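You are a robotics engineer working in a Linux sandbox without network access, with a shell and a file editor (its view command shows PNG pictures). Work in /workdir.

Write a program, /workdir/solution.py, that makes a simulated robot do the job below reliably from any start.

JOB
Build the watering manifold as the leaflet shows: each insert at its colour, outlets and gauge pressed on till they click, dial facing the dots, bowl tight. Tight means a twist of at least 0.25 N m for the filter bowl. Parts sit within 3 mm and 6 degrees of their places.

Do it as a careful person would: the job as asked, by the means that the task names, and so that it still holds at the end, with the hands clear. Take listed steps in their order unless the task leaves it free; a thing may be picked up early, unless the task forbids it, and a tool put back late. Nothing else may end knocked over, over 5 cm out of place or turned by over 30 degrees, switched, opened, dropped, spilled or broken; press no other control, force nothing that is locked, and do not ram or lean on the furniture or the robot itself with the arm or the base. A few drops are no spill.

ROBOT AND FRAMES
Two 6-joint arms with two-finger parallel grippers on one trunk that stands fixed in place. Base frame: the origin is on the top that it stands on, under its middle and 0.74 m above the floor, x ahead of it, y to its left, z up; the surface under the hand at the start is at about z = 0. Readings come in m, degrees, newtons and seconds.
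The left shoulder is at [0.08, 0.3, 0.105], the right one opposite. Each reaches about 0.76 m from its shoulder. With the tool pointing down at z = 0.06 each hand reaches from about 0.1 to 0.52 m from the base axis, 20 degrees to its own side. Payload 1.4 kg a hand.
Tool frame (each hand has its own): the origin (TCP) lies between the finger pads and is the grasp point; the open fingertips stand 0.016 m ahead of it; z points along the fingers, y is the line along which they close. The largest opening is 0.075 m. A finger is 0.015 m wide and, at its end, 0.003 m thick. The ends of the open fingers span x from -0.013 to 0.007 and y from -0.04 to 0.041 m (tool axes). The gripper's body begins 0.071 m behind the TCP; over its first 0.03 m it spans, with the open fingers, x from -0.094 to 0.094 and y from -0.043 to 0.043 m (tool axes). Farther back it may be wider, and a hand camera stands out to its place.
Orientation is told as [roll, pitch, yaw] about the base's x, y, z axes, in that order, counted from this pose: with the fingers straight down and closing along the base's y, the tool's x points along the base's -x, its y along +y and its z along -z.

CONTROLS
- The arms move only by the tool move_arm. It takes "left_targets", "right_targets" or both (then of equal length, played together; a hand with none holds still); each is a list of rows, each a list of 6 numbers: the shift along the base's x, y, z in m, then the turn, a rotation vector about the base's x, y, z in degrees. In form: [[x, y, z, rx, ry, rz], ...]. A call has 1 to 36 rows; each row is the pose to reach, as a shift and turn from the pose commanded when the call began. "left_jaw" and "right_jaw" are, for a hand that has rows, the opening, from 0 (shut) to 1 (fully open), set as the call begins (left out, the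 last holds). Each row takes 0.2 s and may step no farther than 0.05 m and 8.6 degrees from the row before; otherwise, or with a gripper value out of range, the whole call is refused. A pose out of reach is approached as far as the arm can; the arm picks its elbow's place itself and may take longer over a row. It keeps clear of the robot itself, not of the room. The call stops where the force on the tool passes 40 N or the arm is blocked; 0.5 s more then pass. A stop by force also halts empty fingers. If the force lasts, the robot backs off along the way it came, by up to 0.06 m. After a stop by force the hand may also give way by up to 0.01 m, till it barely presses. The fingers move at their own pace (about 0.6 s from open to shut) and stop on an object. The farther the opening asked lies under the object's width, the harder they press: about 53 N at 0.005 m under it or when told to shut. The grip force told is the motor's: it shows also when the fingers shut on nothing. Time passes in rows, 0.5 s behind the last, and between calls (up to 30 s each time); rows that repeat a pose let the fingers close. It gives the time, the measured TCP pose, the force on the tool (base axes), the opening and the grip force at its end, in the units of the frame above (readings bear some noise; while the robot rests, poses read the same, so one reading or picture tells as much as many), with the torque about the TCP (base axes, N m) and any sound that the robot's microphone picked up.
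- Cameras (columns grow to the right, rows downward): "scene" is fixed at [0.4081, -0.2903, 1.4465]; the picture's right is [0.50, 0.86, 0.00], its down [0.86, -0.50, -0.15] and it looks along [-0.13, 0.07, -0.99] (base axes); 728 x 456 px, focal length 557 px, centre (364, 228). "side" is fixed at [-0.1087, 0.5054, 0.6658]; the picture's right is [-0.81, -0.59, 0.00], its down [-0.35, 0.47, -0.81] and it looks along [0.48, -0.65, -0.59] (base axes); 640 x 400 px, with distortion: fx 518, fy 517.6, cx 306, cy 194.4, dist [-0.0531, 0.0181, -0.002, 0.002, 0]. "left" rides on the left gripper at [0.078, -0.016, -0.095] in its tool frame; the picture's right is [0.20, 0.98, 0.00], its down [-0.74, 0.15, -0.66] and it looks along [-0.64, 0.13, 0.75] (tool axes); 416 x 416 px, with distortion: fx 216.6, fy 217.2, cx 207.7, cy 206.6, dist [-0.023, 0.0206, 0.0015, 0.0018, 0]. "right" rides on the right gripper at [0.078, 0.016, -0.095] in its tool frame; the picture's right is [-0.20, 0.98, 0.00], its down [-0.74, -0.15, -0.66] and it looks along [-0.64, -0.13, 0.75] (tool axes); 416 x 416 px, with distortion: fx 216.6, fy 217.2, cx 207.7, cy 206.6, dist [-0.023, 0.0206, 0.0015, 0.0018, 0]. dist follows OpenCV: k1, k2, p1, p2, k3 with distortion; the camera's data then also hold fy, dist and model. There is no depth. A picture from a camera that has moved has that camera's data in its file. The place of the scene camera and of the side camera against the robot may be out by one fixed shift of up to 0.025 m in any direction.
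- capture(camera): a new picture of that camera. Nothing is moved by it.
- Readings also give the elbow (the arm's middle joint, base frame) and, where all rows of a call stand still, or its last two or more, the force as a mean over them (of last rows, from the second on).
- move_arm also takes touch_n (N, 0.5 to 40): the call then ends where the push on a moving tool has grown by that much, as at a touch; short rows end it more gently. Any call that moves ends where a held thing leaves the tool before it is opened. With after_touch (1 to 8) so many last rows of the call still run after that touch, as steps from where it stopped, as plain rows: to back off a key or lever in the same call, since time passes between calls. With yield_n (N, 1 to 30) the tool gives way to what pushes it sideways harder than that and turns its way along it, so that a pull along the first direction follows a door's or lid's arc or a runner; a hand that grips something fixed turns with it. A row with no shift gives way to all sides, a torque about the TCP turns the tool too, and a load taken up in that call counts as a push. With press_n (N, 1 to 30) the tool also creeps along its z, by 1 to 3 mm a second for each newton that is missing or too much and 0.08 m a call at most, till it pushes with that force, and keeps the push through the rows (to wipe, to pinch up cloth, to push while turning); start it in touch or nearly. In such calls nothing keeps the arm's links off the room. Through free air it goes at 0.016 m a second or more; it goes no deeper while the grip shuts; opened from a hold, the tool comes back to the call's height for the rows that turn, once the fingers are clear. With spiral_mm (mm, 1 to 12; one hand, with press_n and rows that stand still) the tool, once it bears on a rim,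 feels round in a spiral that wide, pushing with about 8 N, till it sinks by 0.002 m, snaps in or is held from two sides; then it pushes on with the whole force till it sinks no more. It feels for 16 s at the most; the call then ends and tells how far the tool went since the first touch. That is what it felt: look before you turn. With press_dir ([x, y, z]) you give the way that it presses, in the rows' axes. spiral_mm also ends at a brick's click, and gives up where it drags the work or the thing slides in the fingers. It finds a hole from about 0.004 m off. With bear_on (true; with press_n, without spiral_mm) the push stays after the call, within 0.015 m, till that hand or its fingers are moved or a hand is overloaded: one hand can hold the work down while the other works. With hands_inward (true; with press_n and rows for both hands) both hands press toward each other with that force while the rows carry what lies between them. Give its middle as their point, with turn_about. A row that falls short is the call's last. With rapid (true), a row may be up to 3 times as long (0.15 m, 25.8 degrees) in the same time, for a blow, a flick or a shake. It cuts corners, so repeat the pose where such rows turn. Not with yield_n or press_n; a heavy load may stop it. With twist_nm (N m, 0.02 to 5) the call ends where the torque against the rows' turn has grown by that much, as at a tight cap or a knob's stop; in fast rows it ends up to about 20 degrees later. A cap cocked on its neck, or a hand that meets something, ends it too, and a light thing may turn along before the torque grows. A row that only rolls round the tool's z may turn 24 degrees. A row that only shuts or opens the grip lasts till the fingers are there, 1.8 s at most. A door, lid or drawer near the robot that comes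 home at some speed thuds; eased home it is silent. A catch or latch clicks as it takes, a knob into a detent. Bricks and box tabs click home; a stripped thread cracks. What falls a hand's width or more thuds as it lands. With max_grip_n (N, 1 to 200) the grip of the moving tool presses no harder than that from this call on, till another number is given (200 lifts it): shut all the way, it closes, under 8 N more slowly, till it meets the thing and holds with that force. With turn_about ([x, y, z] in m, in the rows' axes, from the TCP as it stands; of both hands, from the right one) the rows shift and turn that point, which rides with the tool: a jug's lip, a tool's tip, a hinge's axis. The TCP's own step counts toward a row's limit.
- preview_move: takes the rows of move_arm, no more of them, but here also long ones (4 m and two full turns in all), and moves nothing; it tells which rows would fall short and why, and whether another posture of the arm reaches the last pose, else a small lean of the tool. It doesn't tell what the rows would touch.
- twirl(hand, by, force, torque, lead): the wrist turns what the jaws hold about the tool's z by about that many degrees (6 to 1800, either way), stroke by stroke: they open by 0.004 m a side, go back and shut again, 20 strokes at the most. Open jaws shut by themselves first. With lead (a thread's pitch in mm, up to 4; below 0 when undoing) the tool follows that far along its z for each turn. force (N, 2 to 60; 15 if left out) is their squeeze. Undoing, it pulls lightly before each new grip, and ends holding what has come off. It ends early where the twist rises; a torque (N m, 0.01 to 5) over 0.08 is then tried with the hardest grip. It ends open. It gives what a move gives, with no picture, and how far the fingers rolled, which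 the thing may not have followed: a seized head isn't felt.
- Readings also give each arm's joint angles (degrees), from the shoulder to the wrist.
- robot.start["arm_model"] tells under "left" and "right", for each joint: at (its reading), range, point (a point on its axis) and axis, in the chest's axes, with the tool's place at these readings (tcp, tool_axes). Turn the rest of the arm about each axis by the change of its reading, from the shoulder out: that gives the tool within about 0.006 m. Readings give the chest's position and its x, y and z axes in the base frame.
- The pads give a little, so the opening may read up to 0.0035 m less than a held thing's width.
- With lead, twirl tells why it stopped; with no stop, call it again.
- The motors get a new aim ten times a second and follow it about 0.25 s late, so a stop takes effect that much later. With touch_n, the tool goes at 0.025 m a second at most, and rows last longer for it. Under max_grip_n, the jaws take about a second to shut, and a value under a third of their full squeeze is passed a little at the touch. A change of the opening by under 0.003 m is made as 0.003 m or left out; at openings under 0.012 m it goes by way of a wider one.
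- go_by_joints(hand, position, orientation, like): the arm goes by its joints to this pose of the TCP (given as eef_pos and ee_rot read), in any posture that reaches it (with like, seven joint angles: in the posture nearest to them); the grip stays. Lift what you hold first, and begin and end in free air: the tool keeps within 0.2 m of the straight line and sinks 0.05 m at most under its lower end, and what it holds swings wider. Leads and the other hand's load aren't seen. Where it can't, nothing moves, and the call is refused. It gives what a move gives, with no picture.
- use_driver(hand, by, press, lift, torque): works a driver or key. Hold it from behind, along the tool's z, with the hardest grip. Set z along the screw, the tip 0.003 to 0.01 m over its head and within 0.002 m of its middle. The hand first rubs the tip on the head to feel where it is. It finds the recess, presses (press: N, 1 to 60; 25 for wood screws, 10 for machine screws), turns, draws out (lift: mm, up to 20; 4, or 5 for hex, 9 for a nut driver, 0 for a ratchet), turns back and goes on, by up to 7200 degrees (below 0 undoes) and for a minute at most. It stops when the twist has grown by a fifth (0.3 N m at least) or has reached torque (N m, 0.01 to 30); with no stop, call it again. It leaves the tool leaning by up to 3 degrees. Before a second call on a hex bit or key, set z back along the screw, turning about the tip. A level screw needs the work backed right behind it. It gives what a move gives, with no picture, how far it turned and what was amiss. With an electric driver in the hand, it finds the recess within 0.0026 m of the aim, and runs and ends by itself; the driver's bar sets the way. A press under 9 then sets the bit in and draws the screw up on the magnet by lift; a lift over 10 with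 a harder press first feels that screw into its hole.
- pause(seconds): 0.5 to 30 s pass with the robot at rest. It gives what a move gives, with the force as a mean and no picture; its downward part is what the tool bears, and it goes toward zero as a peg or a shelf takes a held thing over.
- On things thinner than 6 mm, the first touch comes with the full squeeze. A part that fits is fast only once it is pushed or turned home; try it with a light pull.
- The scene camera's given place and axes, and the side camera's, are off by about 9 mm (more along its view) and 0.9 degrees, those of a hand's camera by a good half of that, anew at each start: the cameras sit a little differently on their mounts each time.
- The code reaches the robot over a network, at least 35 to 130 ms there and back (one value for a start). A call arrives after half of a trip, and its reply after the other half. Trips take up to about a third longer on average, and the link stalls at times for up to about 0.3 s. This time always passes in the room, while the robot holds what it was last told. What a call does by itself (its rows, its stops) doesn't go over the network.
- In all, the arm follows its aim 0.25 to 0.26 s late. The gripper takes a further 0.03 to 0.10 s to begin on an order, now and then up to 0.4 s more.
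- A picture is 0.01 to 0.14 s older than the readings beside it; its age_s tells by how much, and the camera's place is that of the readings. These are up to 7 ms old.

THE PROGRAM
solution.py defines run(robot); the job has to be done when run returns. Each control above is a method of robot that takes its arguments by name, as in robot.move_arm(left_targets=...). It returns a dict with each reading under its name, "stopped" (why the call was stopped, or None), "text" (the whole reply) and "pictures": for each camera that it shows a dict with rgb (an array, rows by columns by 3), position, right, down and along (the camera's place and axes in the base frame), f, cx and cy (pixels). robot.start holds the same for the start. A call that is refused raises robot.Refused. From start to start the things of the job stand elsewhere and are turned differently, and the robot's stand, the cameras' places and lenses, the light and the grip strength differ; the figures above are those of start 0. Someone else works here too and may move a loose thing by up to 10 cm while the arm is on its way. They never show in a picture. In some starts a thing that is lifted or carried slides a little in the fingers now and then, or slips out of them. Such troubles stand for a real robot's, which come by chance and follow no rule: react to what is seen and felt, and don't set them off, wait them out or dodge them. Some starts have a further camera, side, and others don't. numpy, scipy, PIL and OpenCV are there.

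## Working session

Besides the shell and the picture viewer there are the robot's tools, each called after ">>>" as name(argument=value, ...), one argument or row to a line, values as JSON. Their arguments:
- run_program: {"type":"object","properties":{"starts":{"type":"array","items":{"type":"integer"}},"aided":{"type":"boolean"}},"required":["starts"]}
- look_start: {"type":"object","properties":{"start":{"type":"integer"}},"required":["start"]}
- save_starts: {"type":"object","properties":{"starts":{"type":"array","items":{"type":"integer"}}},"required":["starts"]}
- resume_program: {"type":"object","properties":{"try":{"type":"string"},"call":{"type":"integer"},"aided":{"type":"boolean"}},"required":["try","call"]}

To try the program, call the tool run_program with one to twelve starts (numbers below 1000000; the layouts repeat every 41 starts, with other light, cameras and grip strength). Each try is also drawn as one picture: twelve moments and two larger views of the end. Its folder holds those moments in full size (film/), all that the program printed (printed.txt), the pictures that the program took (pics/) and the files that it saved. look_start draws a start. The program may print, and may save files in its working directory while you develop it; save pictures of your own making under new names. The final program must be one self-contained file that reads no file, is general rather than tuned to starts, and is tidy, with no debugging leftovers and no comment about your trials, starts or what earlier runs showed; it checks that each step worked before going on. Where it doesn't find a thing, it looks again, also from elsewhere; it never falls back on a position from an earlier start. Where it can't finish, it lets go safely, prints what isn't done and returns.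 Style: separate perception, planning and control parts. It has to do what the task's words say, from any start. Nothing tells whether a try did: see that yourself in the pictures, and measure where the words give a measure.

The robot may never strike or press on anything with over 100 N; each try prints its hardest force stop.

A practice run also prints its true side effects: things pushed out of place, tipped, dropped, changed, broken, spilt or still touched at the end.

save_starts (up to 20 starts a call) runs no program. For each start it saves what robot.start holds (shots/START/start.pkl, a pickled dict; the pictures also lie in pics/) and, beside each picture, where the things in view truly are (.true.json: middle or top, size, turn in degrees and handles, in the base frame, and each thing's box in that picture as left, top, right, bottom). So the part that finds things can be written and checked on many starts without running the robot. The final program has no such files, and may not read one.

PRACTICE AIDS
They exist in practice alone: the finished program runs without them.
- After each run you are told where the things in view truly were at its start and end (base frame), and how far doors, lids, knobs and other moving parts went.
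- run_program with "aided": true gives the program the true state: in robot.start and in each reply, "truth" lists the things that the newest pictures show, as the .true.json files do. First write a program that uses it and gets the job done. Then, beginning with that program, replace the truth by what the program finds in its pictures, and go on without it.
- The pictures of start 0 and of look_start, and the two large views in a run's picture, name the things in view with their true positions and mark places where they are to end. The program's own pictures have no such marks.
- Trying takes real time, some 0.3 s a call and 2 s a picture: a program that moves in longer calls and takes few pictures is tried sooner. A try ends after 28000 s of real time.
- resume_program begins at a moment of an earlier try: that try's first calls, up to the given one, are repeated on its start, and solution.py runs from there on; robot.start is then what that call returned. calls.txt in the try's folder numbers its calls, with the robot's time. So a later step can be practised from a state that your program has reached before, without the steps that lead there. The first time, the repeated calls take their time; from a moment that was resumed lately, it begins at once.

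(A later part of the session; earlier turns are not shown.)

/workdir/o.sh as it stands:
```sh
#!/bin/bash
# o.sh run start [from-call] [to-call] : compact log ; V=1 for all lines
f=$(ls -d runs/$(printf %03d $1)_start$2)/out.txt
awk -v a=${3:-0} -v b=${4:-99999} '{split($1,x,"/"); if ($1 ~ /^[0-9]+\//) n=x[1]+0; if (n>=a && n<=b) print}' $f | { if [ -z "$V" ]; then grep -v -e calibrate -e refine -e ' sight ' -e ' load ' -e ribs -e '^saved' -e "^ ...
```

>>> run_program(
  starts=[4,6,9,10,11,12,15,17,18,20,21,24],
  aided=true,
)

```text
start 4: the program ran to its end; ended at 1252 s after 927 calls; force stops 0; side effects: none; picture: runs/031_start4/film.png
truly, at the start (base frame, m): blue flow insert middle [0.573, -0.303, 0.014], turned -55.0 degrees; yellow flow insert middle [0.56, -0.236, 0.014], turned 2.0 degrees; red flow insert middle [0.509, -0.416, 0.014], turned -171.0 degrees; white flow insert middle [0.41, -0.275, 0.014], turned 55.0 degrees; green flow insert middle [0.533, -0.313, 0.014], turned -36.0 degrees; filter screen middle [0.183, 0.0, 0.035], turned -53.0 degrees; seal ring middle [0.449, 0.118, 0.011], turned -86.0 degrees; barbed outlet middle [0.235, -0.485, 0.015], turned 2.0 degrees; barbed outlet middle [0.291, -0.551, 0.015], turned -54.0 degrees; barbed outlet middle [0.366, -0.442, 0.015], turned -132.0 degrees; barbed outlet middle [0.435, -0.559, 0.015], turned -18.0 degrees; barbed outlet middle [0.504, -0.491, 0.015], turned 19.0 degrees; filter bowl middle [0.555, 0.135, 0.025], turned -35.0 degrees; pressure gauge middle [0.472, -0.009, 0.01], turned -104.0 degrees; tool case middle [0.47, 0.32, 0.058], turned 179.0 degrees; ring rest middle [0.449, 0.118, 0.006], turned -86.0 degrees
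truly, at the end (base frame, m): blue flow insert middle [0.342, -0.175, 0.058], turned -21.0 degrees; yellow flow insert middle [0.342, -0.225, 0.058], turned 9.0 degrees; red flow insert middle [0.342, -0.275, 0.058], turned -162.0 degrees; white flow insert middle [0.343, -0.325, 0.058], turned -11.0 degrees; green flow insert middle [0.342, -0.375, 0.058], turned -48.0 degrees; filter screen middle [0.342, -0.055, 0.077], turned -80.0 degrees; seal ring middle [0.343, -0.055, 0.045], turned -160.0 degrees; barbed outlet middle [0.342, -0.225, 0.069], turned -119.0 degrees; barbed outlet middle [0.342, -0.175, 0.069], turned 150.0 degrees; barbed outlet middle [0.342, -0.375, 0.069], turned -109.0 degrees; barbed outlet middle [0.342, -0.275, 0.069], turned -90.0 degrees; barbed outlet middle [0.342, -0.325, 0.069], turned -91.0 degrees; filter bowl middle [0.342, -0.055, 0.087], turned -48.0 degrees; pressure gauge middle [0.342, -0.12, 0.079], turned -88.0 degrees; tool case middle [0.47, 0.32, 0.058], turned 179.0 degrees; insert strip middle [0.44, -0.34, 0.009], turned -90.0 degrees

start 6: the program ran to its end; ended at 1467 s after 1161 calls; force stops 0; side effects: none; picture: runs/031_start6/film.png
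truly, at the start (base frame, m): blue flow insert middle [0.494, -0.388, 0.014], turned -174.0 degrees; yellow flow insert middle [0.414, -0.187, 0.014], turned 156.0 degrees; red flow insert middle [0.533, -0.407, 0.014], turned -24.0 degrees; white flow insert middle [0.394, -0.33, 0.014], turned 91.0 degrees; green flow insert middle [0.545, -0.217, 0.014], turned 119.0 degrees; filter screen middle [0.402, -0.029, 0.035], turned 60.0 degrees; seal ring middle [0.233, 0.092, 0.011], turned -109.0 degrees; barbed outlet middle [0.234, -0.41, 0.015], turned 156.0 degrees; barbed outlet middle [0.169, -0.58, 0.015], turned -31.0 degrees; barbed outlet middle [0.324, -0.51, 0.027], turned -113.0 degrees; barbed outlet middle [0.421, -0.506, 0.015], turned -163.0 degrees; barbed outlet middle [0.625, -0.488, 0.015], turned 115.0 degrees; filter bowl middle [0.468, 0.148, 0.025], turned -152.0 degrees; pressure gauge middle [0.549, -0.149, 0.01], turned 174.0 degrees; tool case middle [0.47, 0.32, 0.058], turned 179.0 degrees; insert strip middle [0.44, -0.34, 0.009], turned -90.0 degrees
truly, at the end (base frame, m): blue flow insert middle [0.342, -0.175, 0.058], turned -140.0 degrees; yellow flow insert middle [0.342, -0.225, 0.058], turned 160.0 degrees; red flow insert middle [0.342, -0.275, 0.058], turned -16.0 degrees; white flow insert middle [0.342, -0.325, 0.058], turned 99.0 degrees; green flow insert middle [0.342, -0.375, 0.058], turned 92.0 degrees; filter screen middle [0.342, -0.055, 0.077], turned 65.0 degrees; seal ring middle [0.342, -0.055, 0.045], turned -106.0 degrees; barbed outlet middle [0.342, -0.225, 0.069], turned -135.0 degrees; barbed outlet middle [0.342, -0.375, 0.069], turned 2.0 degrees; barbed outlet middle [0.342, -0.175, 0.069],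 turned -43.0 degrees; barbed outlet middle [0.342, -0.325, 0.069], turned 167.0 degrees; barbed outlet middle [0.342, -0.275, 0.069], turned -107.0 degrees; filter bowl middle [0.342, -0.055, 0.087], turned -77.0 degrees; pressure gauge middle [0.342, -0.12, 0.079], turned -89.0 degrees; tool case middle [0.47, 0.32, 0.058], turned 179.0 degrees; ring rest middle [0.234, 0.091, 0.006], turned -109.0 degrees

start 9: the program ran to its end; ended at 648 s after 429 calls; force stops 0; side effects: none; picture: runs/031_start9/film.png
truly, at the start (base frame, m): blue flow insert middle [0.444, -0.497, 0.014], turned 95.0 degrees; yellow flow insert middle [0.359, -0.339, 0.014], turned -31.0 degrees; red flow insert middle [0.436, -0.538, 0.008], turned 89.0 degrees; white flow insert middle [0.492, -0.535, 0.008], turned 85.0 degrees; green flow insert middle [0.39, -0.398, 0.02], turned -90.0 degrees; filter screen middle [0.469, -0.365, 0.035], turned 142.0 degrees; seal ring middle [0.164, -0.023, 0.011], turned -90.0 degrees; barbed outlet middle [0.127, -0.539, 0.027], turned -53.0 degrees; barbed outlet middle [0.213, -0.65, 0.015], turned -59.0 degrees; barbed outlet middle [0.302, -0.56, 0.015], turned 107.0 degrees; barbed outlet middle [0.546, -0.518, 0.015], turned -48.0 degrees; barbed outlet middle [0.376, -0.648, 0.015], turned 145.0 degrees; filter bowl middle [0.418, -0.115, 0.025], turned -166.0 degrees; pressure gauge middle [0.353, -0.207, 0.034], turned -41.0 degrees; tool case middle [0.42, 0.22, 0.058], turned 179.0 degrees; insert strip middle [0.39, -0.44, 0.009], turned -90.0 degrees
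truly, at the end (base frame, m): blue flow insert middle [0.292, -0.275, 0.058], turned 116.0 degrees; yellow flow insert middle [0.292, -0.325, 0.058], turned -24.0 degrees; red flow insert middle [0.291, -0.375, 0.06], turned 175.0 degrees; white flow insert middle [0.291, -0.596, 0.008], turned -60.0 degrees; green flow insert middle [0.292, -0.475, 0.058], turned -85.0 degrees; filter screen middle [0.469, -0.365, 0.035], turned 142.0 degrees; seal ring middle [0.164, -0.023, 0.011], turned -90.0 degrees; barbed outlet middle [0.127, -0.539, 0.027], turned -53.0 degrees; barbed outlet middle [0.213, -0.65, 0.015], turned -59.0 degrees; barbed outlet middle [0.302, -0.56, 0.015], turned 107.0 degrees; barbed outlet middle [0.546, -0.518, 0.015], turned -48.0 degrees; barbed outlet middle [0.376, -0.648, 0.015], turned 145.0 degrees; filter bowl middle [0.418, -0.115, 0.025], turned -166.0 degrees; pressure gauge middle [0.353, -0.207, 0.034], turned -41.0 degrees; tool case middle [0.42, 0.22, 0.058], turned 179.0 degrees; insert strip middle [0.39, -0.44, 0.009], turned -90.0 degrees

start 10: the program ran to its end; ended at 1242 s after 895 calls; force stops 0; side effects: drip bowl is still touched; picture: runs/031_start10/film.png
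truly, at the start (base frame, m): blue flow insert middle [0.397, -0.4, 0.014], turned -146.0 degrees; yellow flow insert middle [0.494, -0.229, 0.014], turned -44.0 degrees; red flow insert middle [0.545, -0.334, 0.014], turned 82.0 degrees; white flow insert middle [0.404, -0.36, 0.014], turned 107.0 degrees; green flow insert middle [0.402, -0.197, 0.014], turned -9.0 degrees; filter screen middle [0.357, 0.133, 0.035], turned 78.0 degrees; seal ring middle [0.223, 0.088, 0.011], turned -93.0 degrees; barbed outlet middle [0.225, -0.479, 0.015], turned -26.0 degrees; barbed outlet middle [0.321, -0.557, 0.015], turned 124.0 degrees; barbed outlet middle [0.422, -0.5, 0.027], turned -66.0 degrees; barbed outlet middle [0.452, -0.569, 0.015], turned 99.0 degrees; barbed outlet middle [0.506, -0.498, 0.015], turned 98.0 degrees; filter bowl middle [0.528, 0.078, 0.025], turned -53.0 degrees; pressure gauge middle [0.526, -0.069, 0.01], turned 142.0 degrees; tool case middle [0.47, 0.32, 0.058], turned 179.0 degrees; ring rest middle [0.223, 0.088, 0.006], turned -93.0 degrees
truly, at the end (base frame, m): blue flow insert middle [0.342, -0.175, 0.058], turned -126.0 degrees; yellow flow insert middle [0.342, -0.225, 0.058], turned -43.0 degrees; red flow insert middle [0.342, -0.275, 0.058], turned 89.0 degrees; white flow insert middle [0.342, -0.325, 0.058], turned 114.0 degrees; green flow insert middle [0.342, -0.375, 0.058], turned -30.0 degrees; filter screen middle [0.342, -0.055, 0.077], turned 73.0 degrees; seal ring middle [0.341, -0.055, 0.045], turned -78.0 degrees; barbed outlet middle [0.342, -0.375, 0.069], turned -132.0 degrees; barbed outlet middle [0.342, -0.325, 0.069], turned -175.0 degrees; barbed outlet middle [0.342, -0.175, 0.069], turned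 -2.0 degrees; barbed outlet middle [0.342, -0.275, 0.069], turned -160.0 degrees; barbed outlet middle [0.342, -0.225, 0.069], turned -108.0 degrees; filter bowl middle [0.148, -0.107, 0.03], turned -10.0 degrees; pressure gauge middle [0.526, -0.069, 0.01], turned 142.0 degrees; ring rest middle [0.224, 0.086, 0.006], turned -92.0 degrees; tool case middle [0.47, 0.32, 0.058], turned 179.0 degrees

start 11: the program ran to its end; ended at 1199 s after 861 calls; force stops 0; side effects: none; picture: runs/031_start11/film.png
truly, at the start (base frame, m): blue flow insert middle [0.492, -0.402, 0.014], turned 98.0 degrees; yellow flow insert middle [0.463, -0.355, 0.014], turned 154.0 degrees; red flow insert middle [0.366, -0.545, 0.02], turned -94.0 degrees; white flow insert middle [0.447, -0.424, 0.014], turned 145.0 degrees; green flow insert middle [0.376, -0.42, 0.02], turned -94.0 degrees; filter screen middle [0.457, -0.238, 0.035], turned 15.0 degrees; seal ring middle [0.245, -0.001, 0.011], turned -99.0 degrees; barbed outlet middle [0.233, -0.545, 0.015], turned -163.0 degrees; barbed outlet middle [0.13, -0.639, 0.015], turned 62.0 degrees; barbed outlet middle [0.297, -0.642, 0.015], turned -50.0 degrees; barbed outlet middle [0.551, -0.587, 0.015], turned -53.0 degrees; barbed outlet middle [0.47, -0.559, 0.015], turned -19.0 degrees; filter bowl middle [0.447, -0.13, 0.025], turned 26.0 degrees; pressure gauge middle [0.351, -0.261, 0.034], turned 79.0 degrees; tool case middle [0.42, 0.22, 0.058], turned 179.0 degrees; insert strip middle [0.373, -0.461, 0.009], turned -94.0 degrees
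truly, at the end (base frame, m): blue flow insert middle [0.292, -0.275, 0.058], turned 103.0 degrees; yellow flow insert middle [0.292, -0.325, 0.058], turned 97.0 degrees; red flow insert middle [0.292, -0.375, 0.058], turned -76.0 degrees; white flow insert middle [0.292, -0.425, 0.058], turned 76.0 degrees; green flow insert middle [0.292, -0.475, 0.058], turned -108.0 degrees; filter screen middle [0.292, -0.155, 0.077], turned 43.0 degrees; seal ring middle [0.292, -0.155, 0.045], turned -133.0 degrees; barbed outlet middle [0.292, -0.475, 0.069], turned -144.0 degrees; barbed outlet middle [0.292, -0.425, 0.069], turned -160.0 degrees; barbed outlet middle [0.292, -0.375, 0.069], turned -151.0 degrees; barbed outlet middle [0.292, -0.275, 0.069], turned 145.0 degrees; barbed outlet middle [0.292, -0.325, 0.069], turned -156.0 degrees; filter bowl middle [0.292, -0.155, 0.087], turned -141.0 degrees; pressure gauge middle [0.292, -0.22, 0.079], turned -90.0 degrees; tool case middle [0.42, 0.22, 0.058], turned 179.0 degrees; insert strip middle [0.373, -0.462, 0.009], turned -94.0 degrees

start 12: the program ran to its end; ended at 1442 s after 1025 calls; force stops 0; side effects: none; picture: runs/031_start12/film.png
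truly, at the start (base frame, m): blue flow insert middle [0.487, -0.541, 0.014], turned -97.0 degrees; yellow flow insert middle [0.507, -0.284, 0.014], turned 174.0 degrees; red flow insert middle [0.401, -0.515, 0.008], turned 94.0 degrees; white flow insert middle [0.533, -0.359, 0.014], turned 41.0 degrees; green flow insert middle [0.471, -0.301, 0.014], turned 73.0 degrees; filter screen middle [0.539, -0.428, 0.035], turned 136.0 degrees; seal ring middle [0.378, -0.009, 0.011], turned -98.0 degrees; barbed outlet middle [0.195, -0.554, 0.015], turned -150.0 degrees; barbed outlet middle [0.267, -0.593, 0.015], turned -59.0 degrees; barbed outlet middle [0.351, -0.554, 0.015], turned 156.0 degrees; barbed outlet middle [0.534, -0.638, 0.015], turned -103.0 degrees; barbed outlet middle [0.604, -0.512, 0.015], turned 6.0 degrees; filter bowl middle [0.489, -0.003, 0.025], turned 3.0 degrees; pressure gauge middle [0.475, -0.088, 0.01], turned 63.0 degrees; tool case middle [0.47, 0.22, 0.058], turned 179.0 degrees; insert strip middle [0.44, -0.44, 0.009], turned -90.0 degrees
truly, at the end (base frame, m): blue flow insert middle [0.342, -0.275, 0.058], turned -71.0 degrees; yellow flow insert middle [0.342, -0.325, 0.058], turned -15.0 degrees; red flow insert middle [0.341, -0.375, 0.06], turned 19.0 degrees; white flow insert middle [0.342, -0.425, 0.058], turned 24.0 degrees; green flow insert middle [0.342, -0.475, 0.058], turned 38.0 degrees; filter screen middle [0.342, -0.155, 0.077], turned 179.0 degrees; seal ring middle [0.343, -0.155, 0.045], turned -157.0 degrees; barbed outlet middle [0.342, -0.425, 0.069], turned -151.0 degrees; barbed outlet middle [0.342, -0.275, 0.069], turned 136.0 degrees; barbed outlet middle [0.342, -0.475, 0.069], turned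 -147.0 degrees; barbed outlet middle [0.342, -0.325, 0.069], turned -105.0 degrees; barbed outlet middle [0.342, -0.375, 0.069], turned -154.0 degrees; filter bowl middle [0.342, -0.155, 0.087], turned -140.0 degrees; pressure gauge middle [0.342, -0.22, 0.079], turned -91.0 degrees; tool case middle [0.47, 0.22, 0.058], turned 179.0 degrees; insert strip middle [0.44, -0.44, 0.009], turned -90.0 degrees

start 15: the program ran to its end; ended at 1282 s after 960 calls; force stops 0; side effects: none; picture: runs/031_start15/film.png
truly, at the start (base frame, m): blue flow insert middle [0.44, -0.482, 0.02], turned -90.0 degrees; yellow flow insert middle [0.497, -0.31, 0.014], turned 102.0 degrees; red flow insert middle [0.333, -0.592, 0.014], turned -20.0 degrees; white flow insert middle [0.517, -0.368, 0.014], turned 113.0 degrees; green flow insert middle [0.543, -0.433, 0.014], turned 153.0 degrees; filter screen middle [0.533, -0.226, 0.035], turned -121.0 degrees; seal ring middle [0.237, -0.06, 0.011], turned -121.0 degrees; barbed outlet middle [0.204, -0.464, 0.015], turned 9.0 degrees; barbed outlet middle [0.234, -0.676, 0.015], turned -21.0 degrees; barbed outlet middle [0.423, -0.608, 0.027], turned -62.0 degrees; barbed outlet middle [0.581, -0.592, 0.015], turned -160.0 degrees; barbed outlet middle [0.553, -0.51, 0.015], turned 140.0 degrees; filter bowl middle [0.455, -0.007, 0.025], turned -17.0 degrees; pressure gauge middle [0.467, -0.134, 0.01], turned 122.0 degrees; tool case middle [0.47, 0.22, 0.058], turned 179.0 degrees; insert strip middle [0.44, -0.44, 0.009], turned -90.0 degrees
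truly, at the end (base frame, m): blue flow insert middle [0.342, -0.275, 0.058], turned -142.0 degrees; yellow flow insert middle [0.342, -0.325, 0.058], turned 92.0 degrees; red flow insert middle [0.342, -0.375, 0.058], turned -3.0 degrees; white flow insert middle [0.342, -0.425, 0.058], turned 106.0 degrees; green flow insert middle [0.342, -0.475, 0.058], turned 131.0 degrees; filter screen middle [0.342, -0.155, 0.077], turned -108.0 degrees; seal ring middle [0.343, -0.155, 0.045], turned -154.0 degrees; barbed outlet middle [0.342, -0.325, 0.069], turned -121.0 degrees; barbed outlet middle [0.342, -0.375, 0.069], turned -150.0 degrees; barbed outlet middle [0.342, -0.275, 0.069], turned -20.0 degrees; barbed outlet middle [0.342, -0.475, 0.069], turned -130.0 degrees; barbed outlet middle [0.342, -0.425, 0.069], turned -138.0 degrees; filter bowl middle [0.342, -0.155, 0.087], turned -142.0 degrees; pressure gauge middle [0.342, -0.22, 0.079], turned -92.0 degrees; tool case middle [0.47, 0.22, 0.058], turned 179.0 degrees; insert strip middle [0.44, -0.44, 0.009], turned -90.0 degrees

start 17: the program ran to its end; ended at 1298 s after 921 calls; force stops 0; side effects: none; picture: runs/031_start17/film.png
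truly, at the start (base frame, m): blue flow insert middle [0.402, -0.495, 0.014], turned -141.0 degrees; yellow flow insert middle [0.407, -0.35, 0.014], turned -70.0 degrees; red flow insert middle [0.539, -0.523, 0.014], turned -62.0 degrees; white flow insert middle [0.555, -0.452, 0.014], turned -50.0 degrees; green flow insert middle [0.409, -0.296, 0.014], turned 84.0 degrees; filter screen middle [0.541, -0.295, 0.035], turned 25.0 degrees; seal ring middle [0.286, -0.011, 0.011], turned -66.0 degrees; barbed outlet middle [0.12, -0.466, 0.015], turned 159.0 degrees; barbed outlet middle [0.274, -0.584, 0.015], turned 174.0 degrees; barbed outlet middle [0.223, -0.514, 0.015], turned 10.0 degrees; barbed outlet middle [0.486, -0.641, 0.015], turned 8.0 degrees; barbed outlet middle [0.415, -0.63, 0.015], turned 82.0 degrees; filter bowl middle [0.447, -0.041, 0.025], turned 99.0 degrees; pressure gauge middle [0.538, -0.187, 0.01], turned 122.0 degrees; tool case middle [0.47, 0.22, 0.058], turned 179.0 degrees; insert strip middle [0.44, -0.44, 0.009], turned -90.0 degrees
truly, at the end (base frame, m): blue flow insert middle [0.342, -0.275, 0.058], turned -123.0 degrees; yellow flow insert middle [0.342, -0.325, 0.058], turned -77.0 degrees; red flow insert middle [0.342, -0.375, 0.058], turned -50.0 degrees; white flow insert middle [0.342, -0.425, 0.058], turned -58.0 degrees; green flow insert middle [0.342, -0.475, 0.058], turned 45.0 degrees; filter screen middle [0.342, -0.155, 0.077], turned 55.0 degrees; seal ring middle [0.342, -0.155, 0.045], turned -77.0 degrees; barbed outlet middle [0.342, -0.375, 0.069], turned -165.0 degrees; barbed outlet middle [0.342, -0.425, 0.069], turned -140.0 degrees; barbed outlet middle [0.342, -0.325, 0.069], turned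 -131.0 degrees; barbed outlet middle [0.342, -0.275, 0.069], turned 136.0 degrees; barbed outlet middle [0.342, -0.475, 0.069], turned -145.0 degrees; filter bowl middle [0.342, -0.155, 0.087], turned -17.0 degrees; pressure gauge middle [0.342, -0.22, 0.079], turned -88.0 degrees; tool case middle [0.47, 0.22, 0.058], turned 179.0 degrees; insert strip middle [0.44, -0.44, 0.009], turned -90.0 degrees

start 18: the program ran to its end; ended at 1254 s after 885 calls; force stops 0; side effects: none; picture: runs/031_start18/film.png
truly, at the start (base frame, m): blue flow insert middle [0.473, -0.488, 0.014], turned -93.0 degrees; yellow flow insert middle [0.452, -0.338, 0.014], turned 66.0 degrees; red flow insert middle [0.515, -0.441, 0.014], turned -56.0 degrees; white flow insert middle [0.454, -0.377, 0.014], turned 119.0 degrees; green flow insert middle [0.497, -0.38, 0.014], turned -9.0 degrees; filter screen middle [0.429, -0.297, 0.035], turned -172.0 degrees; seal ring middle [0.143, -0.093, 0.011], turned -107.0 degrees; barbed outlet middle [0.215, -0.606, 0.015], turned 159.0 degrees; barbed outlet middle [0.207, -0.681, 0.015], turned 141.0 degrees; barbed outlet middle [0.307, -0.552, 0.015], turned -81.0 degrees; barbed outlet middle [0.526, -0.564, 0.015], turned -63.0 degrees; barbed outlet middle [0.323, -0.64, 0.027], turned -125.0 degrees; filter bowl middle [0.505, 0.021, 0.025], turned 82.0 degrees; pressure gauge middle [0.484, -0.199, 0.01], turned -136.0 degrees; tool case middle [0.42, 0.22, 0.058], turned 179.0 degrees; insert strip middle [0.39, -0.44, 0.009], turned -90.0 degrees
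truly, at the end (base frame, m): blue flow insert middle [0.292, -0.275, 0.058], turned 17.0 degrees; red flow insert middle [0.292, -0.375, 0.058], turned -44.0 degrees; white flow insert middle [0.292, -0.425, 0.058], turned 97.0 degrees; green flow insert middle [0.292, -0.475, 0.058], turned 29.0 degrees; filter screen middle [0.292, -0.155, 0.077], turned -138.0 degrees; seal ring middle [0.292, -0.154, 0.045], turned -150.0 degrees; barbed outlet middle [0.292, -0.375, 0.069], turned -167.0 degrees; barbed outlet middle [0.292, -0.475, 0.069], turned -145.0 degrees; barbed outlet middle [0.292, -0.425, 0.069], turned -155.0 degrees; barbed outlet middle [0.292, -0.325, 0.069], turned -150.0 degrees; barbed outlet middle [0.292, -0.275, 0.069], turned -59.0 degrees; filter bowl middle [0.292, -0.155, 0.087], turned -161.0 degrees; pressure gauge middle [0.292, -0.22, 0.079], turned -91.0 degrees; tool case middle [0.42, 0.22, 0.058], turned 179.0 degrees; insert strip middle [0.39, -0.44, 0.009], turned -90.0 degrees; ring rest middle [0.143, -0.093, 0.006], turned -107.0 degrees

start 20: the program ran to its end; ended at 1134 s after 839 calls; force stops 0; side effects: none; picture: runs/031_start20/film.png
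truly, at the start (base frame, m): blue flow insert middle [0.535, -0.413, 0.014], turned 28.0 degrees; yellow flow insert middle [0.451, -0.288, 0.014], turned 151.0 degrees; red flow insert middle [0.44, -0.524, 0.02], turned -90.0 degrees; white flow insert middle [0.495, -0.461, 0.014], turned -42.0 degrees; green flow insert middle [0.393, -0.411, 0.014], turned -3.0 degrees; filter screen middle [0.53, -0.332, 0.035], turned 179.0 degrees; seal ring middle [0.312, -0.023, 0.011], turned -101.0 degrees; barbed outlet middle [0.141, -0.549, 0.015], turned 35.0 degrees; barbed outlet middle [0.187, -0.734, 0.015], turned -45.0 degrees; barbed outlet middle [0.303, -0.581, 0.015], turned 150.0 degrees; barbed outlet middle [0.373, -0.605, 0.015], turned 88.0 degrees; barbed outlet middle [0.521, -0.57, 0.015], turned -26.0 degrees; filter bowl middle [0.45, 0.022, 0.025], turned -106.0 degrees; pressure gauge middle [0.41, -0.151, 0.034], turned -130.0 degrees; tool case middle [0.47, 0.22, 0.058], turned 179.0 degrees; insert strip middle [0.44, -0.44, 0.009], turned -90.0 degrees
truly, at the end (base frame, m): blue flow insert middle [0.342, -0.275, 0.058], turned 145.0 degrees; yellow flow insert middle [0.342, -0.325, 0.058], turned 126.0 degrees; red flow insert middle [0.342, -0.375, 0.058], turned -72.0 degrees; white flow insert middle [0.342, -0.425, 0.058], turned 24.0 degrees; green flow insert middle [0.342, -0.475, 0.058], turned -43.0 degrees; filter screen middle [0.342, -0.155, 0.077], turned -141.0 degrees; seal ring middle [0.342, -0.154, 0.045], turned -113.0 degrees; barbed outlet middle [0.342, -0.325, 0.069], turned -120.0 degrees; barbed outlet middle [0.342, -0.275, 0.069], turned 137.0 degrees; barbed outlet middle [0.342, -0.425, 0.069],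 turned -147.0 degrees; barbed outlet middle [0.342, -0.475, 0.069], turned -149.0 degrees; barbed outlet middle [0.342, -0.375, 0.069], turned -150.0 degrees; filter bowl middle [0.342, -0.155, 0.087], turned -77.0 degrees; pressure gauge middle [0.342, -0.22, 0.079], turned -90.0 degrees; tool case middle [0.47, 0.22, 0.058], turned 179.0 degrees; insert strip middle [0.44, -0.44, 0.009], turned -90.0 degrees

start 21: the program ran to its end; ended at 1786 s after 856 calls; force stops 0; side effects: none; picture: runs/031_start21/film.png
truly, at the start (base frame, m): blue flow insert middle [0.514, -0.389, 0.014], turned -145.0 degrees; yellow flow insert middle [0.404, -0.277, 0.008], turned -172.0 degrees; red flow insert middle [0.44, -0.424, 0.02], turned -90.0 degrees; white flow insert middle [0.44, -0.34, 0.02], turned -90.0 degrees; green flow insert middle [0.44, -0.298, 0.02], turned -90.0 degrees; filter screen middle [0.512, -0.275, 0.035], turned -126.0 degrees; seal ring middle [0.256, 0.057, 0.011], turned -81.0 degrees; barbed outlet middle [0.161, -0.503, 0.015], turned -153.0 degrees; barbed outlet middle [0.369, -0.531, 0.027], turned -90.0 degrees; barbed outlet middle [0.284, -0.442, 0.015], turned -148.0 degrees; barbed outlet middle [0.609, -0.524, 0.015], turned -133.0 degrees; barbed outlet middle [0.472, -0.552, 0.015], turned -145.0 degrees; filter bowl middle [0.426, 0.131, 0.025], turned 174.0 degrees; pressure gauge middle [0.393, -0.032, 0.034], turned -133.0 degrees; tool case middle [0.47, 0.32, 0.058], turned 179.0 degrees; ring rest middle [0.256, 0.057, 0.006], turned -81.0 degrees
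truly, at the end (base frame, m): blue flow insert middle [0.342, -0.175, 0.058], turned -116.0 degrees; yellow flow insert middle [0.342, -0.225, 0.058], turned 32.0 degrees; red flow insert middle [0.342, -0.275, 0.058], turned -64.0 degrees; white flow insert middle [0.342, -0.325, 0.058], turned -94.0 degrees; green flow insert middle [0.342, -0.375, 0.058], turned -53.0 degrees; filter screen middle [0.512, -0.275, 0.035], turned -126.0 degrees; seal ring middle [0.256, 0.057, 0.011], turned -81.0 degrees; barbed outlet middle [0.082, -0.416, 0.015], turned 131.0 degrees; barbed outlet middle [0.342, -0.175, 0.069], turned -6.0 degrees; barbed outlet middle [0.342, -0.275, 0.069], turned -133.0 degrees; barbed outlet middle [0.342, -0.325, 0.069], turned -79.0 degrees; barbed outlet middle [0.342, -0.225, 0.069], turned -109.0 degrees; filter bowl middle [0.426, 0.131, 0.025], turned 174.0 degrees; pressure gauge middle [0.393, -0.032, 0.034], turned -133.0 degrees; tool case middle [0.47, 0.32, 0.058], turned 179.0 degrees; insert strip middle [0.442, -0.34, 0.009], turned -91.0 degrees

start 24: the program ran to its end; ended at 1251 s after 891 calls; force stops 0; side effects: none; picture: runs/031_start24/film.png
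truly, at the start (base frame, m): blue flow insert middle [0.402, -0.415, 0.009], turned 167.0 degrees; yellow flow insert middle [0.394, -0.263, 0.014], turned 169.0 degrees; red flow insert middle [0.462, -0.539, 0.014], turned -2.0 degrees; white flow insert middle [0.547, -0.22, 0.014], turned 90.0 degrees; green flow insert middle [0.494, -0.285, 0.014], turned 109.0 degrees; filter screen middle [0.518, -0.157, 0.035], turned 107.0 degrees; seal ring middle [0.211, 0.005, 0.011], turned -65.0 degrees; barbed outlet middle [0.202, -0.39, 0.015], turned -2.0 degrees; barbed outlet middle [0.142, -0.441, 0.015], turned 93.0 degrees; barbed outlet middle [0.306, -0.441, 0.027], turned -93.0 degrees; barbed outlet middle [0.377, -0.486, 0.015], turned -122.0 degrees; barbed outlet middle [0.529, -0.525, 0.015], turned 27.0 degrees; filter bowl middle [0.437, 0.163, 0.025], turned -130.0 degrees; pressure gauge middle [0.401, -0.085, 0.034], turned -140.0 degrees; tool case middle [0.47, 0.32, 0.058], turned 179.0 degrees; coiled garden hose middle [0.46, -0.72, 0.032], turned -90.0 degrees
truly, at the end (base frame, m): blue flow insert middle [0.342, -0.175, 0.058], turned -161.0 degrees; yellow flow insert middle [0.342, -0.225, 0.058], turned -180.0 degrees; red flow insert middle [0.342, -0.275, 0.058], turned 30.0 degrees; white flow insert middle [0.342, -0.325, 0.058], turned 85.0 degrees; green flow insert middle [0.342, -0.375, 0.058], turned 88.0 degrees; filter screen middle [0.342, -0.055, 0.077], turned 132.0 degrees; seal ring middle [0.342, -0.055, 0.045], turned -80.0 degrees; barbed outlet middle [0.342, -0.375, 0.069], turned -116.0 degrees; barbed outlet middle [0.342, -0.225, 0.069], turned -120.0 degrees; barbed outlet middle [0.342, -0.175,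 0.069], turned -26.0 degrees; barbed outlet middle [0.342, -0.325, 0.069], turned 4.0 degrees; barbed outlet middle [0.342, -0.275, 0.069], turned -91.0 degrees; filter bowl middle [0.342, -0.055, 0.087], turned 148.0 degrees; pressure gauge middle [0.342, -0.12, 0.079], turned -89.0 degrees; tool case middle [0.47, 0.32, 0.058], turned 179.0 degrees; insert strip middle [0.44, -0.34, 0.009], turned -90.0 degrees
```

```bash
cd /workdir; grep -a -e SETBACK -e END -e Error -e "Not done" -e built runs/031_*/out.txt | sed 's/runs.031_start//; s/.out.txt//' | cut -c1-120
```

```text
10:773/1068s SETBACK the fingers are held up 
10:846/1191s SETBACK the right arm fell short 
10:849/1194s SETBACK the right arm fell short 
10:852/1197s SETBACK the right arm fell short 
10:855/1200s SETBACK the right arm fell short 
10:858/1204s SETBACK the right arm fell short 
10:861/1207s SETBACK the right arm fell short 
10:864/1210s SETBACK the right arm fell short 
10:867/1214s SETBACK the right arm fell short 
10:870/1217s SETBACK the right arm fell short 
10:873/1220s SETBACK the right arm fell short 
10:Not done: filter bowl, gauge
10:END 895 1241.8 159.574164638
11:The manifold is built.
11:END 861 1199.3 140.074457032
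12:87/138s SETBACK it isn't where it was seen 
12:228/330s SETBACK it doesn't go in 
12:The manifold is built.
12:END 1025 1441.6 182.00366741
15:625/841s SETBACK it doesn't go in 
15:645/858s SETBACK it doesn't go in 
15:The manifold is built.
15:END 960 1281.5 139.083323061
17:310/437s SETBACK it isn't where it was seen 
17:863/1227s SETBACK it doesn't go in 
17:The manifold is built.
17:END 921 1297.6 174.176911056
18:The manifold is built.
18:END 885 1253.8 137.297227337
20:The manifold is built.
20:END 839 1134.1 123.165704781
21:681/981s SETBACK it isn't seen anywhere 
21:741/1120s SETBACK the right arm fell short 
21:748/1139s SETBACK the hand can't get at it 
21:754/1189s SETBACK the right arm fell short 
21:762/1209s SETBACK the hand can't get at it 
21:768/1265s SETBACK the right arm fell short 
21:774/1282s SETBACK the hand can't get at it 
21:778/1317s SETBACK the hand can't get at it 
21:783/1353s SETBACK the hand can't get at it 
21:787/1387s SETBACK the hand can't get at it 
21:791/1420s SETBACK the hand can't get at it 
21:795/1454s SETBACK the hand can't get at it 
21:801/1508s SETBACK the right arm fell short 
21:809/1541s SETBACK the right arm fell short 
21:816/1559s SETBACK the hand can't get at it 
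21:820/1596s SETBACK the hand can't get at it 
21:827/1645s SETBACK the right arm fell short 
21:835/1675s SETBACK the right arm fell short 
21:842/1693s SETBACK the hand can't get at it 
21:846/1726s SETBACK the hand can't get at it 
21:852/1778s SETBACK the right arm fell short 
21:Not done: outlet at the green dot, seal ring, filter screen, filter bowl, gauge
21:END 856 1785.7 683.698463646
24:The manifold is built.
24:END 891 1250.5 166.049117812
4:863/1177s SETBACK it doesn't go in 
4:881/1195s SETBACK it doesn't go in 
4:The manifold is built.
4:END 927 1252.1 147.693007478
6:169/228s SETBACK it doesn't go in 
6:500/669s SETBACK it isn't where it was seen 
6:687/889s SETBACK it doesn't go in 
6:703/902s SETBACK it doesn't go in 
6:725/920s SETBACK it doesn't go in 
6:770/968s SETBACK it doesn't go in 
6:793/988s SETBACK it doesn't go in 
6:813/1004s SETBACK it doesn't go in 
6:852/1047s SETBACK it doesn't go in 
6:867/1060s SETBACK it doesn't go in 
6:The manifold is built.
6:END 1161 1466.9 155.907338486
9:198/275s SETBACK it doesn't go in 
9:289/400s SETBACK it isn't where it was seen 
9:300/423s SETBACK it isn't where it was seen 
9:313/449s SETBACK it isn't where it was seen 
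9:326/475s SETBACK it isn't where it was seen 
9:389/562s SETBACK it isn't where it was seen 
9:401/590s SETBACK it isn't where it was seen 
9:413/616s SETBACK it isn't where it was seen 
9:426/642s SETBACK it isn't where it was seen 
9:Not done: white insert, outlet at the blue dot, outlet at the yellow dot, outlet at the red dot, outlet at the white d
9:END 429 648.2 96.075683895
```

```bash
cd /workdir && V=1 W=200 ./o.sh 31 10 760 900 | grep -v -e refine -e ribs | head -70
```

```text
765/1061s reached [-2 -0.4] [8.9 6.4 11.3 2.9 -3.7 -0.1] [0.9 0.7 4.3]
773/1068s reached [-3.4 0.7] [7.7 4.3 12.1 1.6 -2.4 -0.] [0 -0.8 5.7]
filter bowl: the fingers are held up
773/1068s SETBACK the fingers are held up 
778/1083s calibrate [-54 0 83 73 -1 10.] (115 0.871 [-8.6 -29.1 13.3 -4.8 -1.5 -1.2])
781/1088s calibrate [-34 15 67 82 28 17.] (154 0.636 [-2.2 0.3 3 0.9 2.5 0.3])
784/1092s calibrate [-40 5 98 48 24 27.] (114 0.695 [0.1 -1.4 -0.2 -0.5 -1.5 -0.])
787/1097s calibrate [-68 -13 108 54 -16 28.] None
790/1103s calibrate [-43 -27 110 60 12 -17.] None
793/1108s calibrate [-43 -5 91 66 9 -76.] (130 0.844 [-2.3 1.7 1.6 0.6 -0.4 0.2])
796/1113s calibrate [-21 18 83 71 38 -76.] (123 0.925 [-0.2 4.7 1.4 -0.3 -1.2 0.2])
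799/1118s calibrate [-38 25 60 83 15 -89.] (104 0.867 [0.4 0.9 0.8 -0.2 -0.2 0.3])
802/1126s calibrate [-30 7 80 75 29 108.] (82 0.586 [-2 2.1 -0.8 4.1 -2.1 -2.3])
806/1133s dial -0.486 0.047511313
806/1133s fetch [547.1 99.7 25.2] 90.1 13.2 ((l -141 90) (r 54 0) (r -24 0)) [31.7 0 -30.4] 62
810/1141s pregrasp [-1.4 0.5 -1 0.9 0.8 1.] 124 0.867
810/1141s agreement (1.9699953 1.0150923)
812/1144s reached [0 0.] [-0.2 0 0 0.2 -0.2 -0.] [-1.2 -0.2 0.6]
813/1145s gripped 48.3
816/1148s load [-0.7 -0.4 0.1 -0.5 0.3 -0.7] 108 0.9 48.3
816/1148s deliver 13.1 ((l -141 90) (r 54 0) (r -24 0))
820/1157s load [-0.7 -0.3 0.1 -0.7 0.3 -0.7] 116 0.967 48.3
826/1162s set down [1.1 -4.6 2.4 -1.1 -0.5 -0.1] [-0.6 -0.5 0.3]
828/1165s fetch [170 -100 25.4] 90 6.58 ((r 54 0) (r -24 0)) [-43.1 0 40.6] 62
833/1178s pregrasp [1.3 0.4 -0.8 0.6 0 -8.1] 101 0.673
833/1178s agreement (2.4357686 0.9534046)
841/1186s reached [0 0.] [-13.7 -7.3 -13 2.3 5.9 -0.7] [-3.9 -6 13.6]
842/1187s gripped 47.9
845/1190s load [2.4 -0.8 1 0.6 -0.7 0.7] 108 0.54 47.9
845/1190s deliver 6.45 ((r 53 0) (r -24 0))
 # 846 move_arm {'right hand out of reach, approached as far as the arm can': "row 1 (row 1: the arm would meet the robot's body; short by 0.034 m and 1.0 degrees)"}
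filter bowl: the right arm fell short
846/1191s SETBACK the right arm fell short 
 # 847 move_arm {'right hand out of reach, approached as far as the arm can': "row 1 (row 1: the arm would meet the robot's body; short by 0.02 m and 4.0 degrees)"}
847/1192s deliver 6.45 ((r 53 0) (r -24 0))
 # 849 move_arm {'right hand out of reach, approached as far as the arm can': "row 1 (row 1: the arm would meet the robot's body; short by 0.033 m and 0.0 degrees)"}
filter bowl: the right arm fell short
849/1194s SETBACK the right arm fell short 
 # 850 move_arm {'right hand out of reach, approached as far as the arm can': "row 1 (row 1: the arm would meet the robot's body; short by 0.039 m and 1.0 degrees)"}
850/1195s deliver 6.45 ((r 53 0) (r -24 0))
 # 852 move_arm {'right hand out of reach, approached as far as the arm can': "row 1 (row 1: the arm would meet the robot's body; short by 0.034 m and 0.0 degrees)"}
filter bowl: the right arm fell short
852/1197s SETBACK the right arm fell short 
 # 853 move_arm {'right hand out of reach, approached as far as the arm can': "row 1 (row 1: the arm would meet the robot's body; short by 0.039 m and 1.0 degrees)"}
853/1198s deliver 6.45 ((r 53 0) (r -24 0))
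 # 855 move_arm {'right hand out of reach, approached as far as the arm can': "row 1 (row 1: the arm would meet the robot's body; short by 0.042 m and 0.0 degrees)"}
filter bowl: the right arm fell short
855/1200s SETBACK the right arm fell short 
 # 856 move_arm {'right hand out of reach, approached as far as the arm can': "row 1 (row 1: the arm would meet the robot's body; short by 0.04 m and 1.0 degrees)"}
856/1201s deliver 6.45 ((r 53 0) (r -24 0))
 # 858 move_arm {'right hand out of reach, approached as far as the arm can': "row 1 (row 1: the arm would meet the robot's body; short by 0.042 m and 0.0 degrees)"}
filter bowl: the right arm fell short
858/1204s SETBACK the right arm fell short 
 # 859 move_arm {'right hand out of reach, approached as far as the arm can': "row 1 (row 1: the arm would meet the robot's body; short by 0.04 m and 1.0 degrees)"}
859/1205s deliver 6.45 ((r 53 0) (r -24 0))
 # 861 move_arm {'right hand out of reach, approached as far as the arm can': "row 1 (row 1: the arm would meet the robot's body; short by 0.042 m and 0.0 degrees)"}
filter bowl: the right arm fell short
861/1207s SETBACK the right arm fell short 
 # 862 move_arm {'right hand out of reach, approached as far as the arm can': "row 1 (row 1: the arm would meet the robot's body; short by 0.04 m and 1.0 degrees)"}
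862/1208s deliver 6.45 ((r 53 0) (r -24 0))
 # 864 move_arm {'right hand out of reach, approached as far as the arm can': "row 1 (row 1: the arm would meet the robot's body; short by 0.042 m and 0.0 degrees)"}
filter bowl: the right arm fell short
864/1210s SETBACK the right arm fell short 
 # 865 move_arm {'right hand out of reach, approached as far as the arm can': "row 1 (row 1: the arm would meet the robot's body; short by 0.04 m and 1.0 degrees)"}
865/1211s deliver 6.45 ((r 53 0) (r -24 0))
 # 867 move_arm {'right hand out of reach, approached as far as the arm can': "row 1 (row 1: the arm would meet the robot's body; short by 0.042 m and 0.0 degrees)"}
filter bowl: the right arm fell short
867/1214s SETBACK the right arm fell short 
 # 868 move_arm {'right hand out of reach, approached as far as the arm can': "row 1 (row 1: the arm would meet the robot's body; short by 0.039 m and 1.0 degrees)"}
868/1214s deliver 6.45 ((r 53 0) (r -24 0))
```

```bash
cd /workdir && V=1 W=200 ./o.sh 31 9 160 330 | grep -v -e ribs -e ' sight ' -e 'push [15]0\? ' | head -120
```

```text
164/239s pregrasp [1.6 -0.6 0.4 0.1 -0.2 0.6] 50 0.909
164/239s agreement (2.627416 1.0732403)
167/242s reached [0 0.] [0.3 -0.1 -0.8 0.2 0.2 0.2] [0.6 -3.2 1.4]
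168/242s gripped 15.3
171/245s load [-0.9 0.1 -0.4 0.2 -0.6 0.2] 32 0.696 15.3
171/245s deliver 3.82 ((r 47 0))
175/254s load [-0.7 0.3 0.1 0.4 -1.2 0.4] 26 0.565 15.3
179/257s load [-3.8 0.4 2 -0.9 -10.7 -1.5] 39 0.736 15.3
183/260s load [-0.1 -0.1 0.4 -0.2 0.1 -0.3] 39 0.722 15.3
186/263s aligned [0.1 0.3 -1.2 0.2 0.2 -0.1]
189/266s lowered [-1.5 2.3 6.7] [-0.5 -0.7 2.9]
192/269s push 16 [-1.2 0.5 3.2] 0.377 [-0.1 0.3 18.6]
193/270s push 17.2 [-1.1 0.3 2.9] 0.474 [-1.2 -2 19.9]
194/272s push 17.2 [-1.1 0.3 2.9] 0.377 [-1.4 -1.3 18.2]
195/273s push 17.2 [-1.1 0.3 2.9] 0.27 [-1.6 -0.8 19.1]
198/275s load [0 -0.2 0.4 0.1 0.6 0.1] 39 0.722 15.3
198/275s fastened [-1.4 1.9 7.2]
red insert: it doesn't go in
198/275s SETBACK it doesn't go in 
199/276s deliver 3.84 ((r 56 0))
202/279s load [-0.1 -0.2 0.4 0 0.5 -0.] 39 0.709 15.3
204/280s load [-0.1 -0.2 0.4 0 0.6 -0.] 36 0.655 15.3
208/283s load [0 -0.3 0.4 0 0.4 -0.] 39 0.709 15.3
208/283s aligned [0.4 0 0.3 0.1 -0.3 -0.3]
212/287s lowered [-0.7 0 4.5] [-5.5 -2.2 4.8]
215/291s push 16 [0.7 -2.8 -2.5] 0.595 [3.3 0.9 15.8]
216/292s push 17.2 [0.5 -2.9 -2.8] 0.558 [0.9 1.4 20.2]
217/293s push 17.2 [0.5 -2.8 -3.2] 0.715 [-0.7 0.2 21.]
218/294s push 17.2 [0.5 -2.8 -3.1] 0.714 [0.5 0.5 20.3]
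221/296s load [0 -0.2 0.4 0 0.5 -0.] 35 0.648 15.3
221/296s fastened [0.5 -0.8 0.9]
229/307s verify red insert [0.6 0.3 4.4 4.9 5.6 -17.] 35 0.729 ((insert [290 -376 63.] 12 175))
229/307s agreement (2.9914873 1.0741986)
232/313s verify red insert [-0.1 0.3 2.9 0.4 0.8 -16.7] 41 0.891 ((insert [290 -376 63.] 12 175))
232/313s agreement (2.9930048 1.0754861)
232/313s fetch [293.7 -377.6 59.9] 0.897 2.57 ((r 0 0)) [1 0 36.5] 30
236/319s pregrasp [-0.9 -2.5 0.1 0.3 -0.2 -0.3] 28 0.622
236/319s agreement (2.9121954 1.0732878)
238/321s reached [0 0.] [-0.4 -0.1 -1.7 0.1 0.2 -0.3] [0.6 -1.4 0.9]
239/322s gripped 15.3
242/325s push 16 [0.5 0 0.6] 1.59 [-0.3 0.5 17.3]
243/326s push 22 [0.8 0.2 -2.] 1.47 [0.1 0.4 20.9]
244/328s push 28 [0 -2.1 -5.4] 1.74 [0.2 1.4 27.3]
247/330s load [-0.5 -0.3 -0.4 -0.1 -1.1 -0.] 44 0.772 15.3
247/330s fastened [0.3 0.4 -0.6]
251/334s verify red insert [0.1 0.3 -0.9 1.4 1 -1.9] 45 0.978 ((insert [291 -375 60.] 6 175))
251/334s agreement (2.9978952 1.0729895)
saved red_insert 251
251/334s ===== white insert
255/343s refine outlet [378.7 -650.6 14.8] lean 90 90 False 48 0.716
255/343s refine outlet [361.2 -649.9 27.] lean 0 45 False 24 0.6
255/343s refine outlet [377.6 -651.2 14.7] lean 90 90 False 49 0.731
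255/343s refine outlet [550.2 -518.2 14.8] lean 90 90 False 87 0.592
255/343s refine outlet [549.5 -519.1 15.8] lean 90 90 False 93 0.637
255/343s refine white [493.3 -535.2 8.5] lean 90 90 False 54 0.885
255/343s refine white [500.6 -534.4 14.] lean 0 0 False 20 0.426
255/343s refine white [493.4 -534.5 13.7] lean 40 40 False 27 0.509
255/343s refine white [498.6 -535.5 14.] lean 180 180 False 25 0.481
255/343s refine white [493.1 -535.2 8.7] lean 90 90 False 54 0.885
255/343s refine outlet [549.5 -519.1 15.8] lean 90 90 False 93 0.637
258/352s refine outlet [550.7 -524.6 14.8] lean 90 90 False 96 0.96
258/352s refine outlet [549.7 -523.5 15.5] lean 90 90 False 95 0.95
258/352s refine white [495.1 -540 8.5] lean 90 90 False 53 0.946
258/352s refine white [489.8 -535.7 13.7] lean 40 40 False 39 0.672
258/352s refine white [495.3 -539.9 8.4] lean 90 90 False 53 0.946
258/352s refine gauge [373.5 -666.1 17.3] lean 67 67 False 30.6 0.564
258/352s refine gauge [373.5 -666.1 17.3] lean 67 67 False 30.6 0.564
258/352s cross [494.9 -539.7 8.4] 90 False 0.946 0.883 3.83
258/352s cross [490.1 -535.6 13.6] 40 False 0.672 0.481 8.1
258/352s cross [494.9 -539.8 8.4] 90 False 0.946 0.867 3.86
258/352s fetch [494.9 -539.7 8.4] 90 8.85 ((r -110 90) (r 46 0)) [20.7 0 5.3] 30
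262/362s pregrasp [1.3 1.9 0.4 0 0 -0.1] 55 0.948
262/362s agreement (2.9024494 1.0285583)
269/368s reached [0 0.] [0.9 -0.9 1.3 -0.1 -0.2 -0.1] [3.4 -1.9 0.6]
270/369s gripped 15.3
273/372s load [0.2 0.1 0 0.4 0.6 1.1] 52 0.839 15.3
273/372s deliver 8.48 ((r -111 90) (r 46 0))
276/381s load [-0.1 -0.1 -0.1 0.1 1.2 0.2] 38 0.613 15.3
283/387s set down [0.4 0.3 -0.8 0 0.1 0.1] [0.8 -0.1 1.2]
285/390s fetch [290 -600 8.5] 90 4.2 ((r 46 0)) [-16.3 0 29.2] 30
289/400s pregrasp [2.1 1.9 1.1 0.1 -0.2 3.3] 25 0.472
289/400s agreement (-1.6932796 1.066092)
white insert: it isn't where it was seen
289/400s SETBACK it isn't where it was seen 
293/406s refine outlet [377.3 -649.9 14.8] lean 90 90 False 101 0.878
293/406s refine outlet [377.3 -650.1 14.7] lean 90 90 False 99 0.868
293/406s refine outlet [303 -561.4 14.8] lean 90 90 False 75 0.721
293/406s refine white [293.3 -598.1 8.5] lean 90 90 False 54 0.931
293/406s refine white [285.9 -603.2 14.] lean 0 0 False 30 0.612
293/406s refine white [291.1 -600.1 13.7] lean 40 40 False 25 0.455
293/406s refine white [287.9 -601.2 14.] lean 180 180 False 22 0.431
293/406s refine white [292 -599 8.5] lean 90 90 False 54 0.931
296/414s refine outlet [376.5 -653.3 14.8] lean 90 90 False 77 0.856
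296/414s refine outlet [377.1 -651.2 14.7] lean 90 90 False 79 0.849
296/414s refine outlet [215 -653.5 14.8] lean 90 90 False 80 0.909
296/414s refine outlet [303.9 -561.5 14.8] lean 90 90 False 126 0.764
296/414s refine outlet [303.8 -562.5 14.7] lean 90 90 False 123 0.755
296/414s refine white [292.3 -599.5 8.5] lean 90 90 False 49 0.817
296/414s refine white [293.2 -595.6 13.7] lean 40 40 False 35 0.614
296/414s refine white [288.1 -592.3 14.] lean 0 0 False 15 0.263
296/414s refine white [292.4 -600.1 8.4] lean 90 90 False 49 0.817
296/414s cross [293 -599.3 8.4] 90 False 0.817 0.931 0.663
296/414s cross [292.4 -595.6 13.7] 40 False 0.614 0.5 7.29
296/414s cross [293 -599.3 8.4] 90 False 0.817 0.931 0.669
296/414s fetch [293 -599.3 8.4] 90 4.34 ((r 46 0)) [-16.3 0 29.2] 30
300/423s pregrasp [0.5 1.4 0.6 0.1 -0.1 0.3] 26 0.491
300/423s agreement (-1.4037447 1.0623995)
white insert: it isn't where it was seen
300/423s SETBACK it isn't where it was seen 
305/432s refine outlet [376.4 -651.5 14.8] lean 90 90 False 105 0.913
305/432s refine outlet [377.3 -652.3 14.9] lean 90 90 False 105 0.913
305/432s refine outlet [304 -562.8 14.8] lean 90 90 False 103 0.609
305/432s refine outlet [303.3 -562.5 14.6] lean 90 90 False 104 0.612
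305/432s refine white [292.5 -599.5 8.5] lean 90 90 False 49 0.831
305/432s refine white [293.2 -597 13.7] lean 40 40 False 44 0.772
305/432s refine white [289.2 -595.8 14.] lean 0 0 False 15 0.283
305/432s refine white [288.1 -600.9 14.] lean 180 180 False 15 0.312
305/432s refine white [292 -600.3 8.4] lean 90 90 False 49 0.831
309/441s refine strip [392.5 -442.1 9.] lean 0 0 False 91 0.91
309/441s refine strip [393.3 -440.7 9.] lean 0 0 False 93 0.93
```

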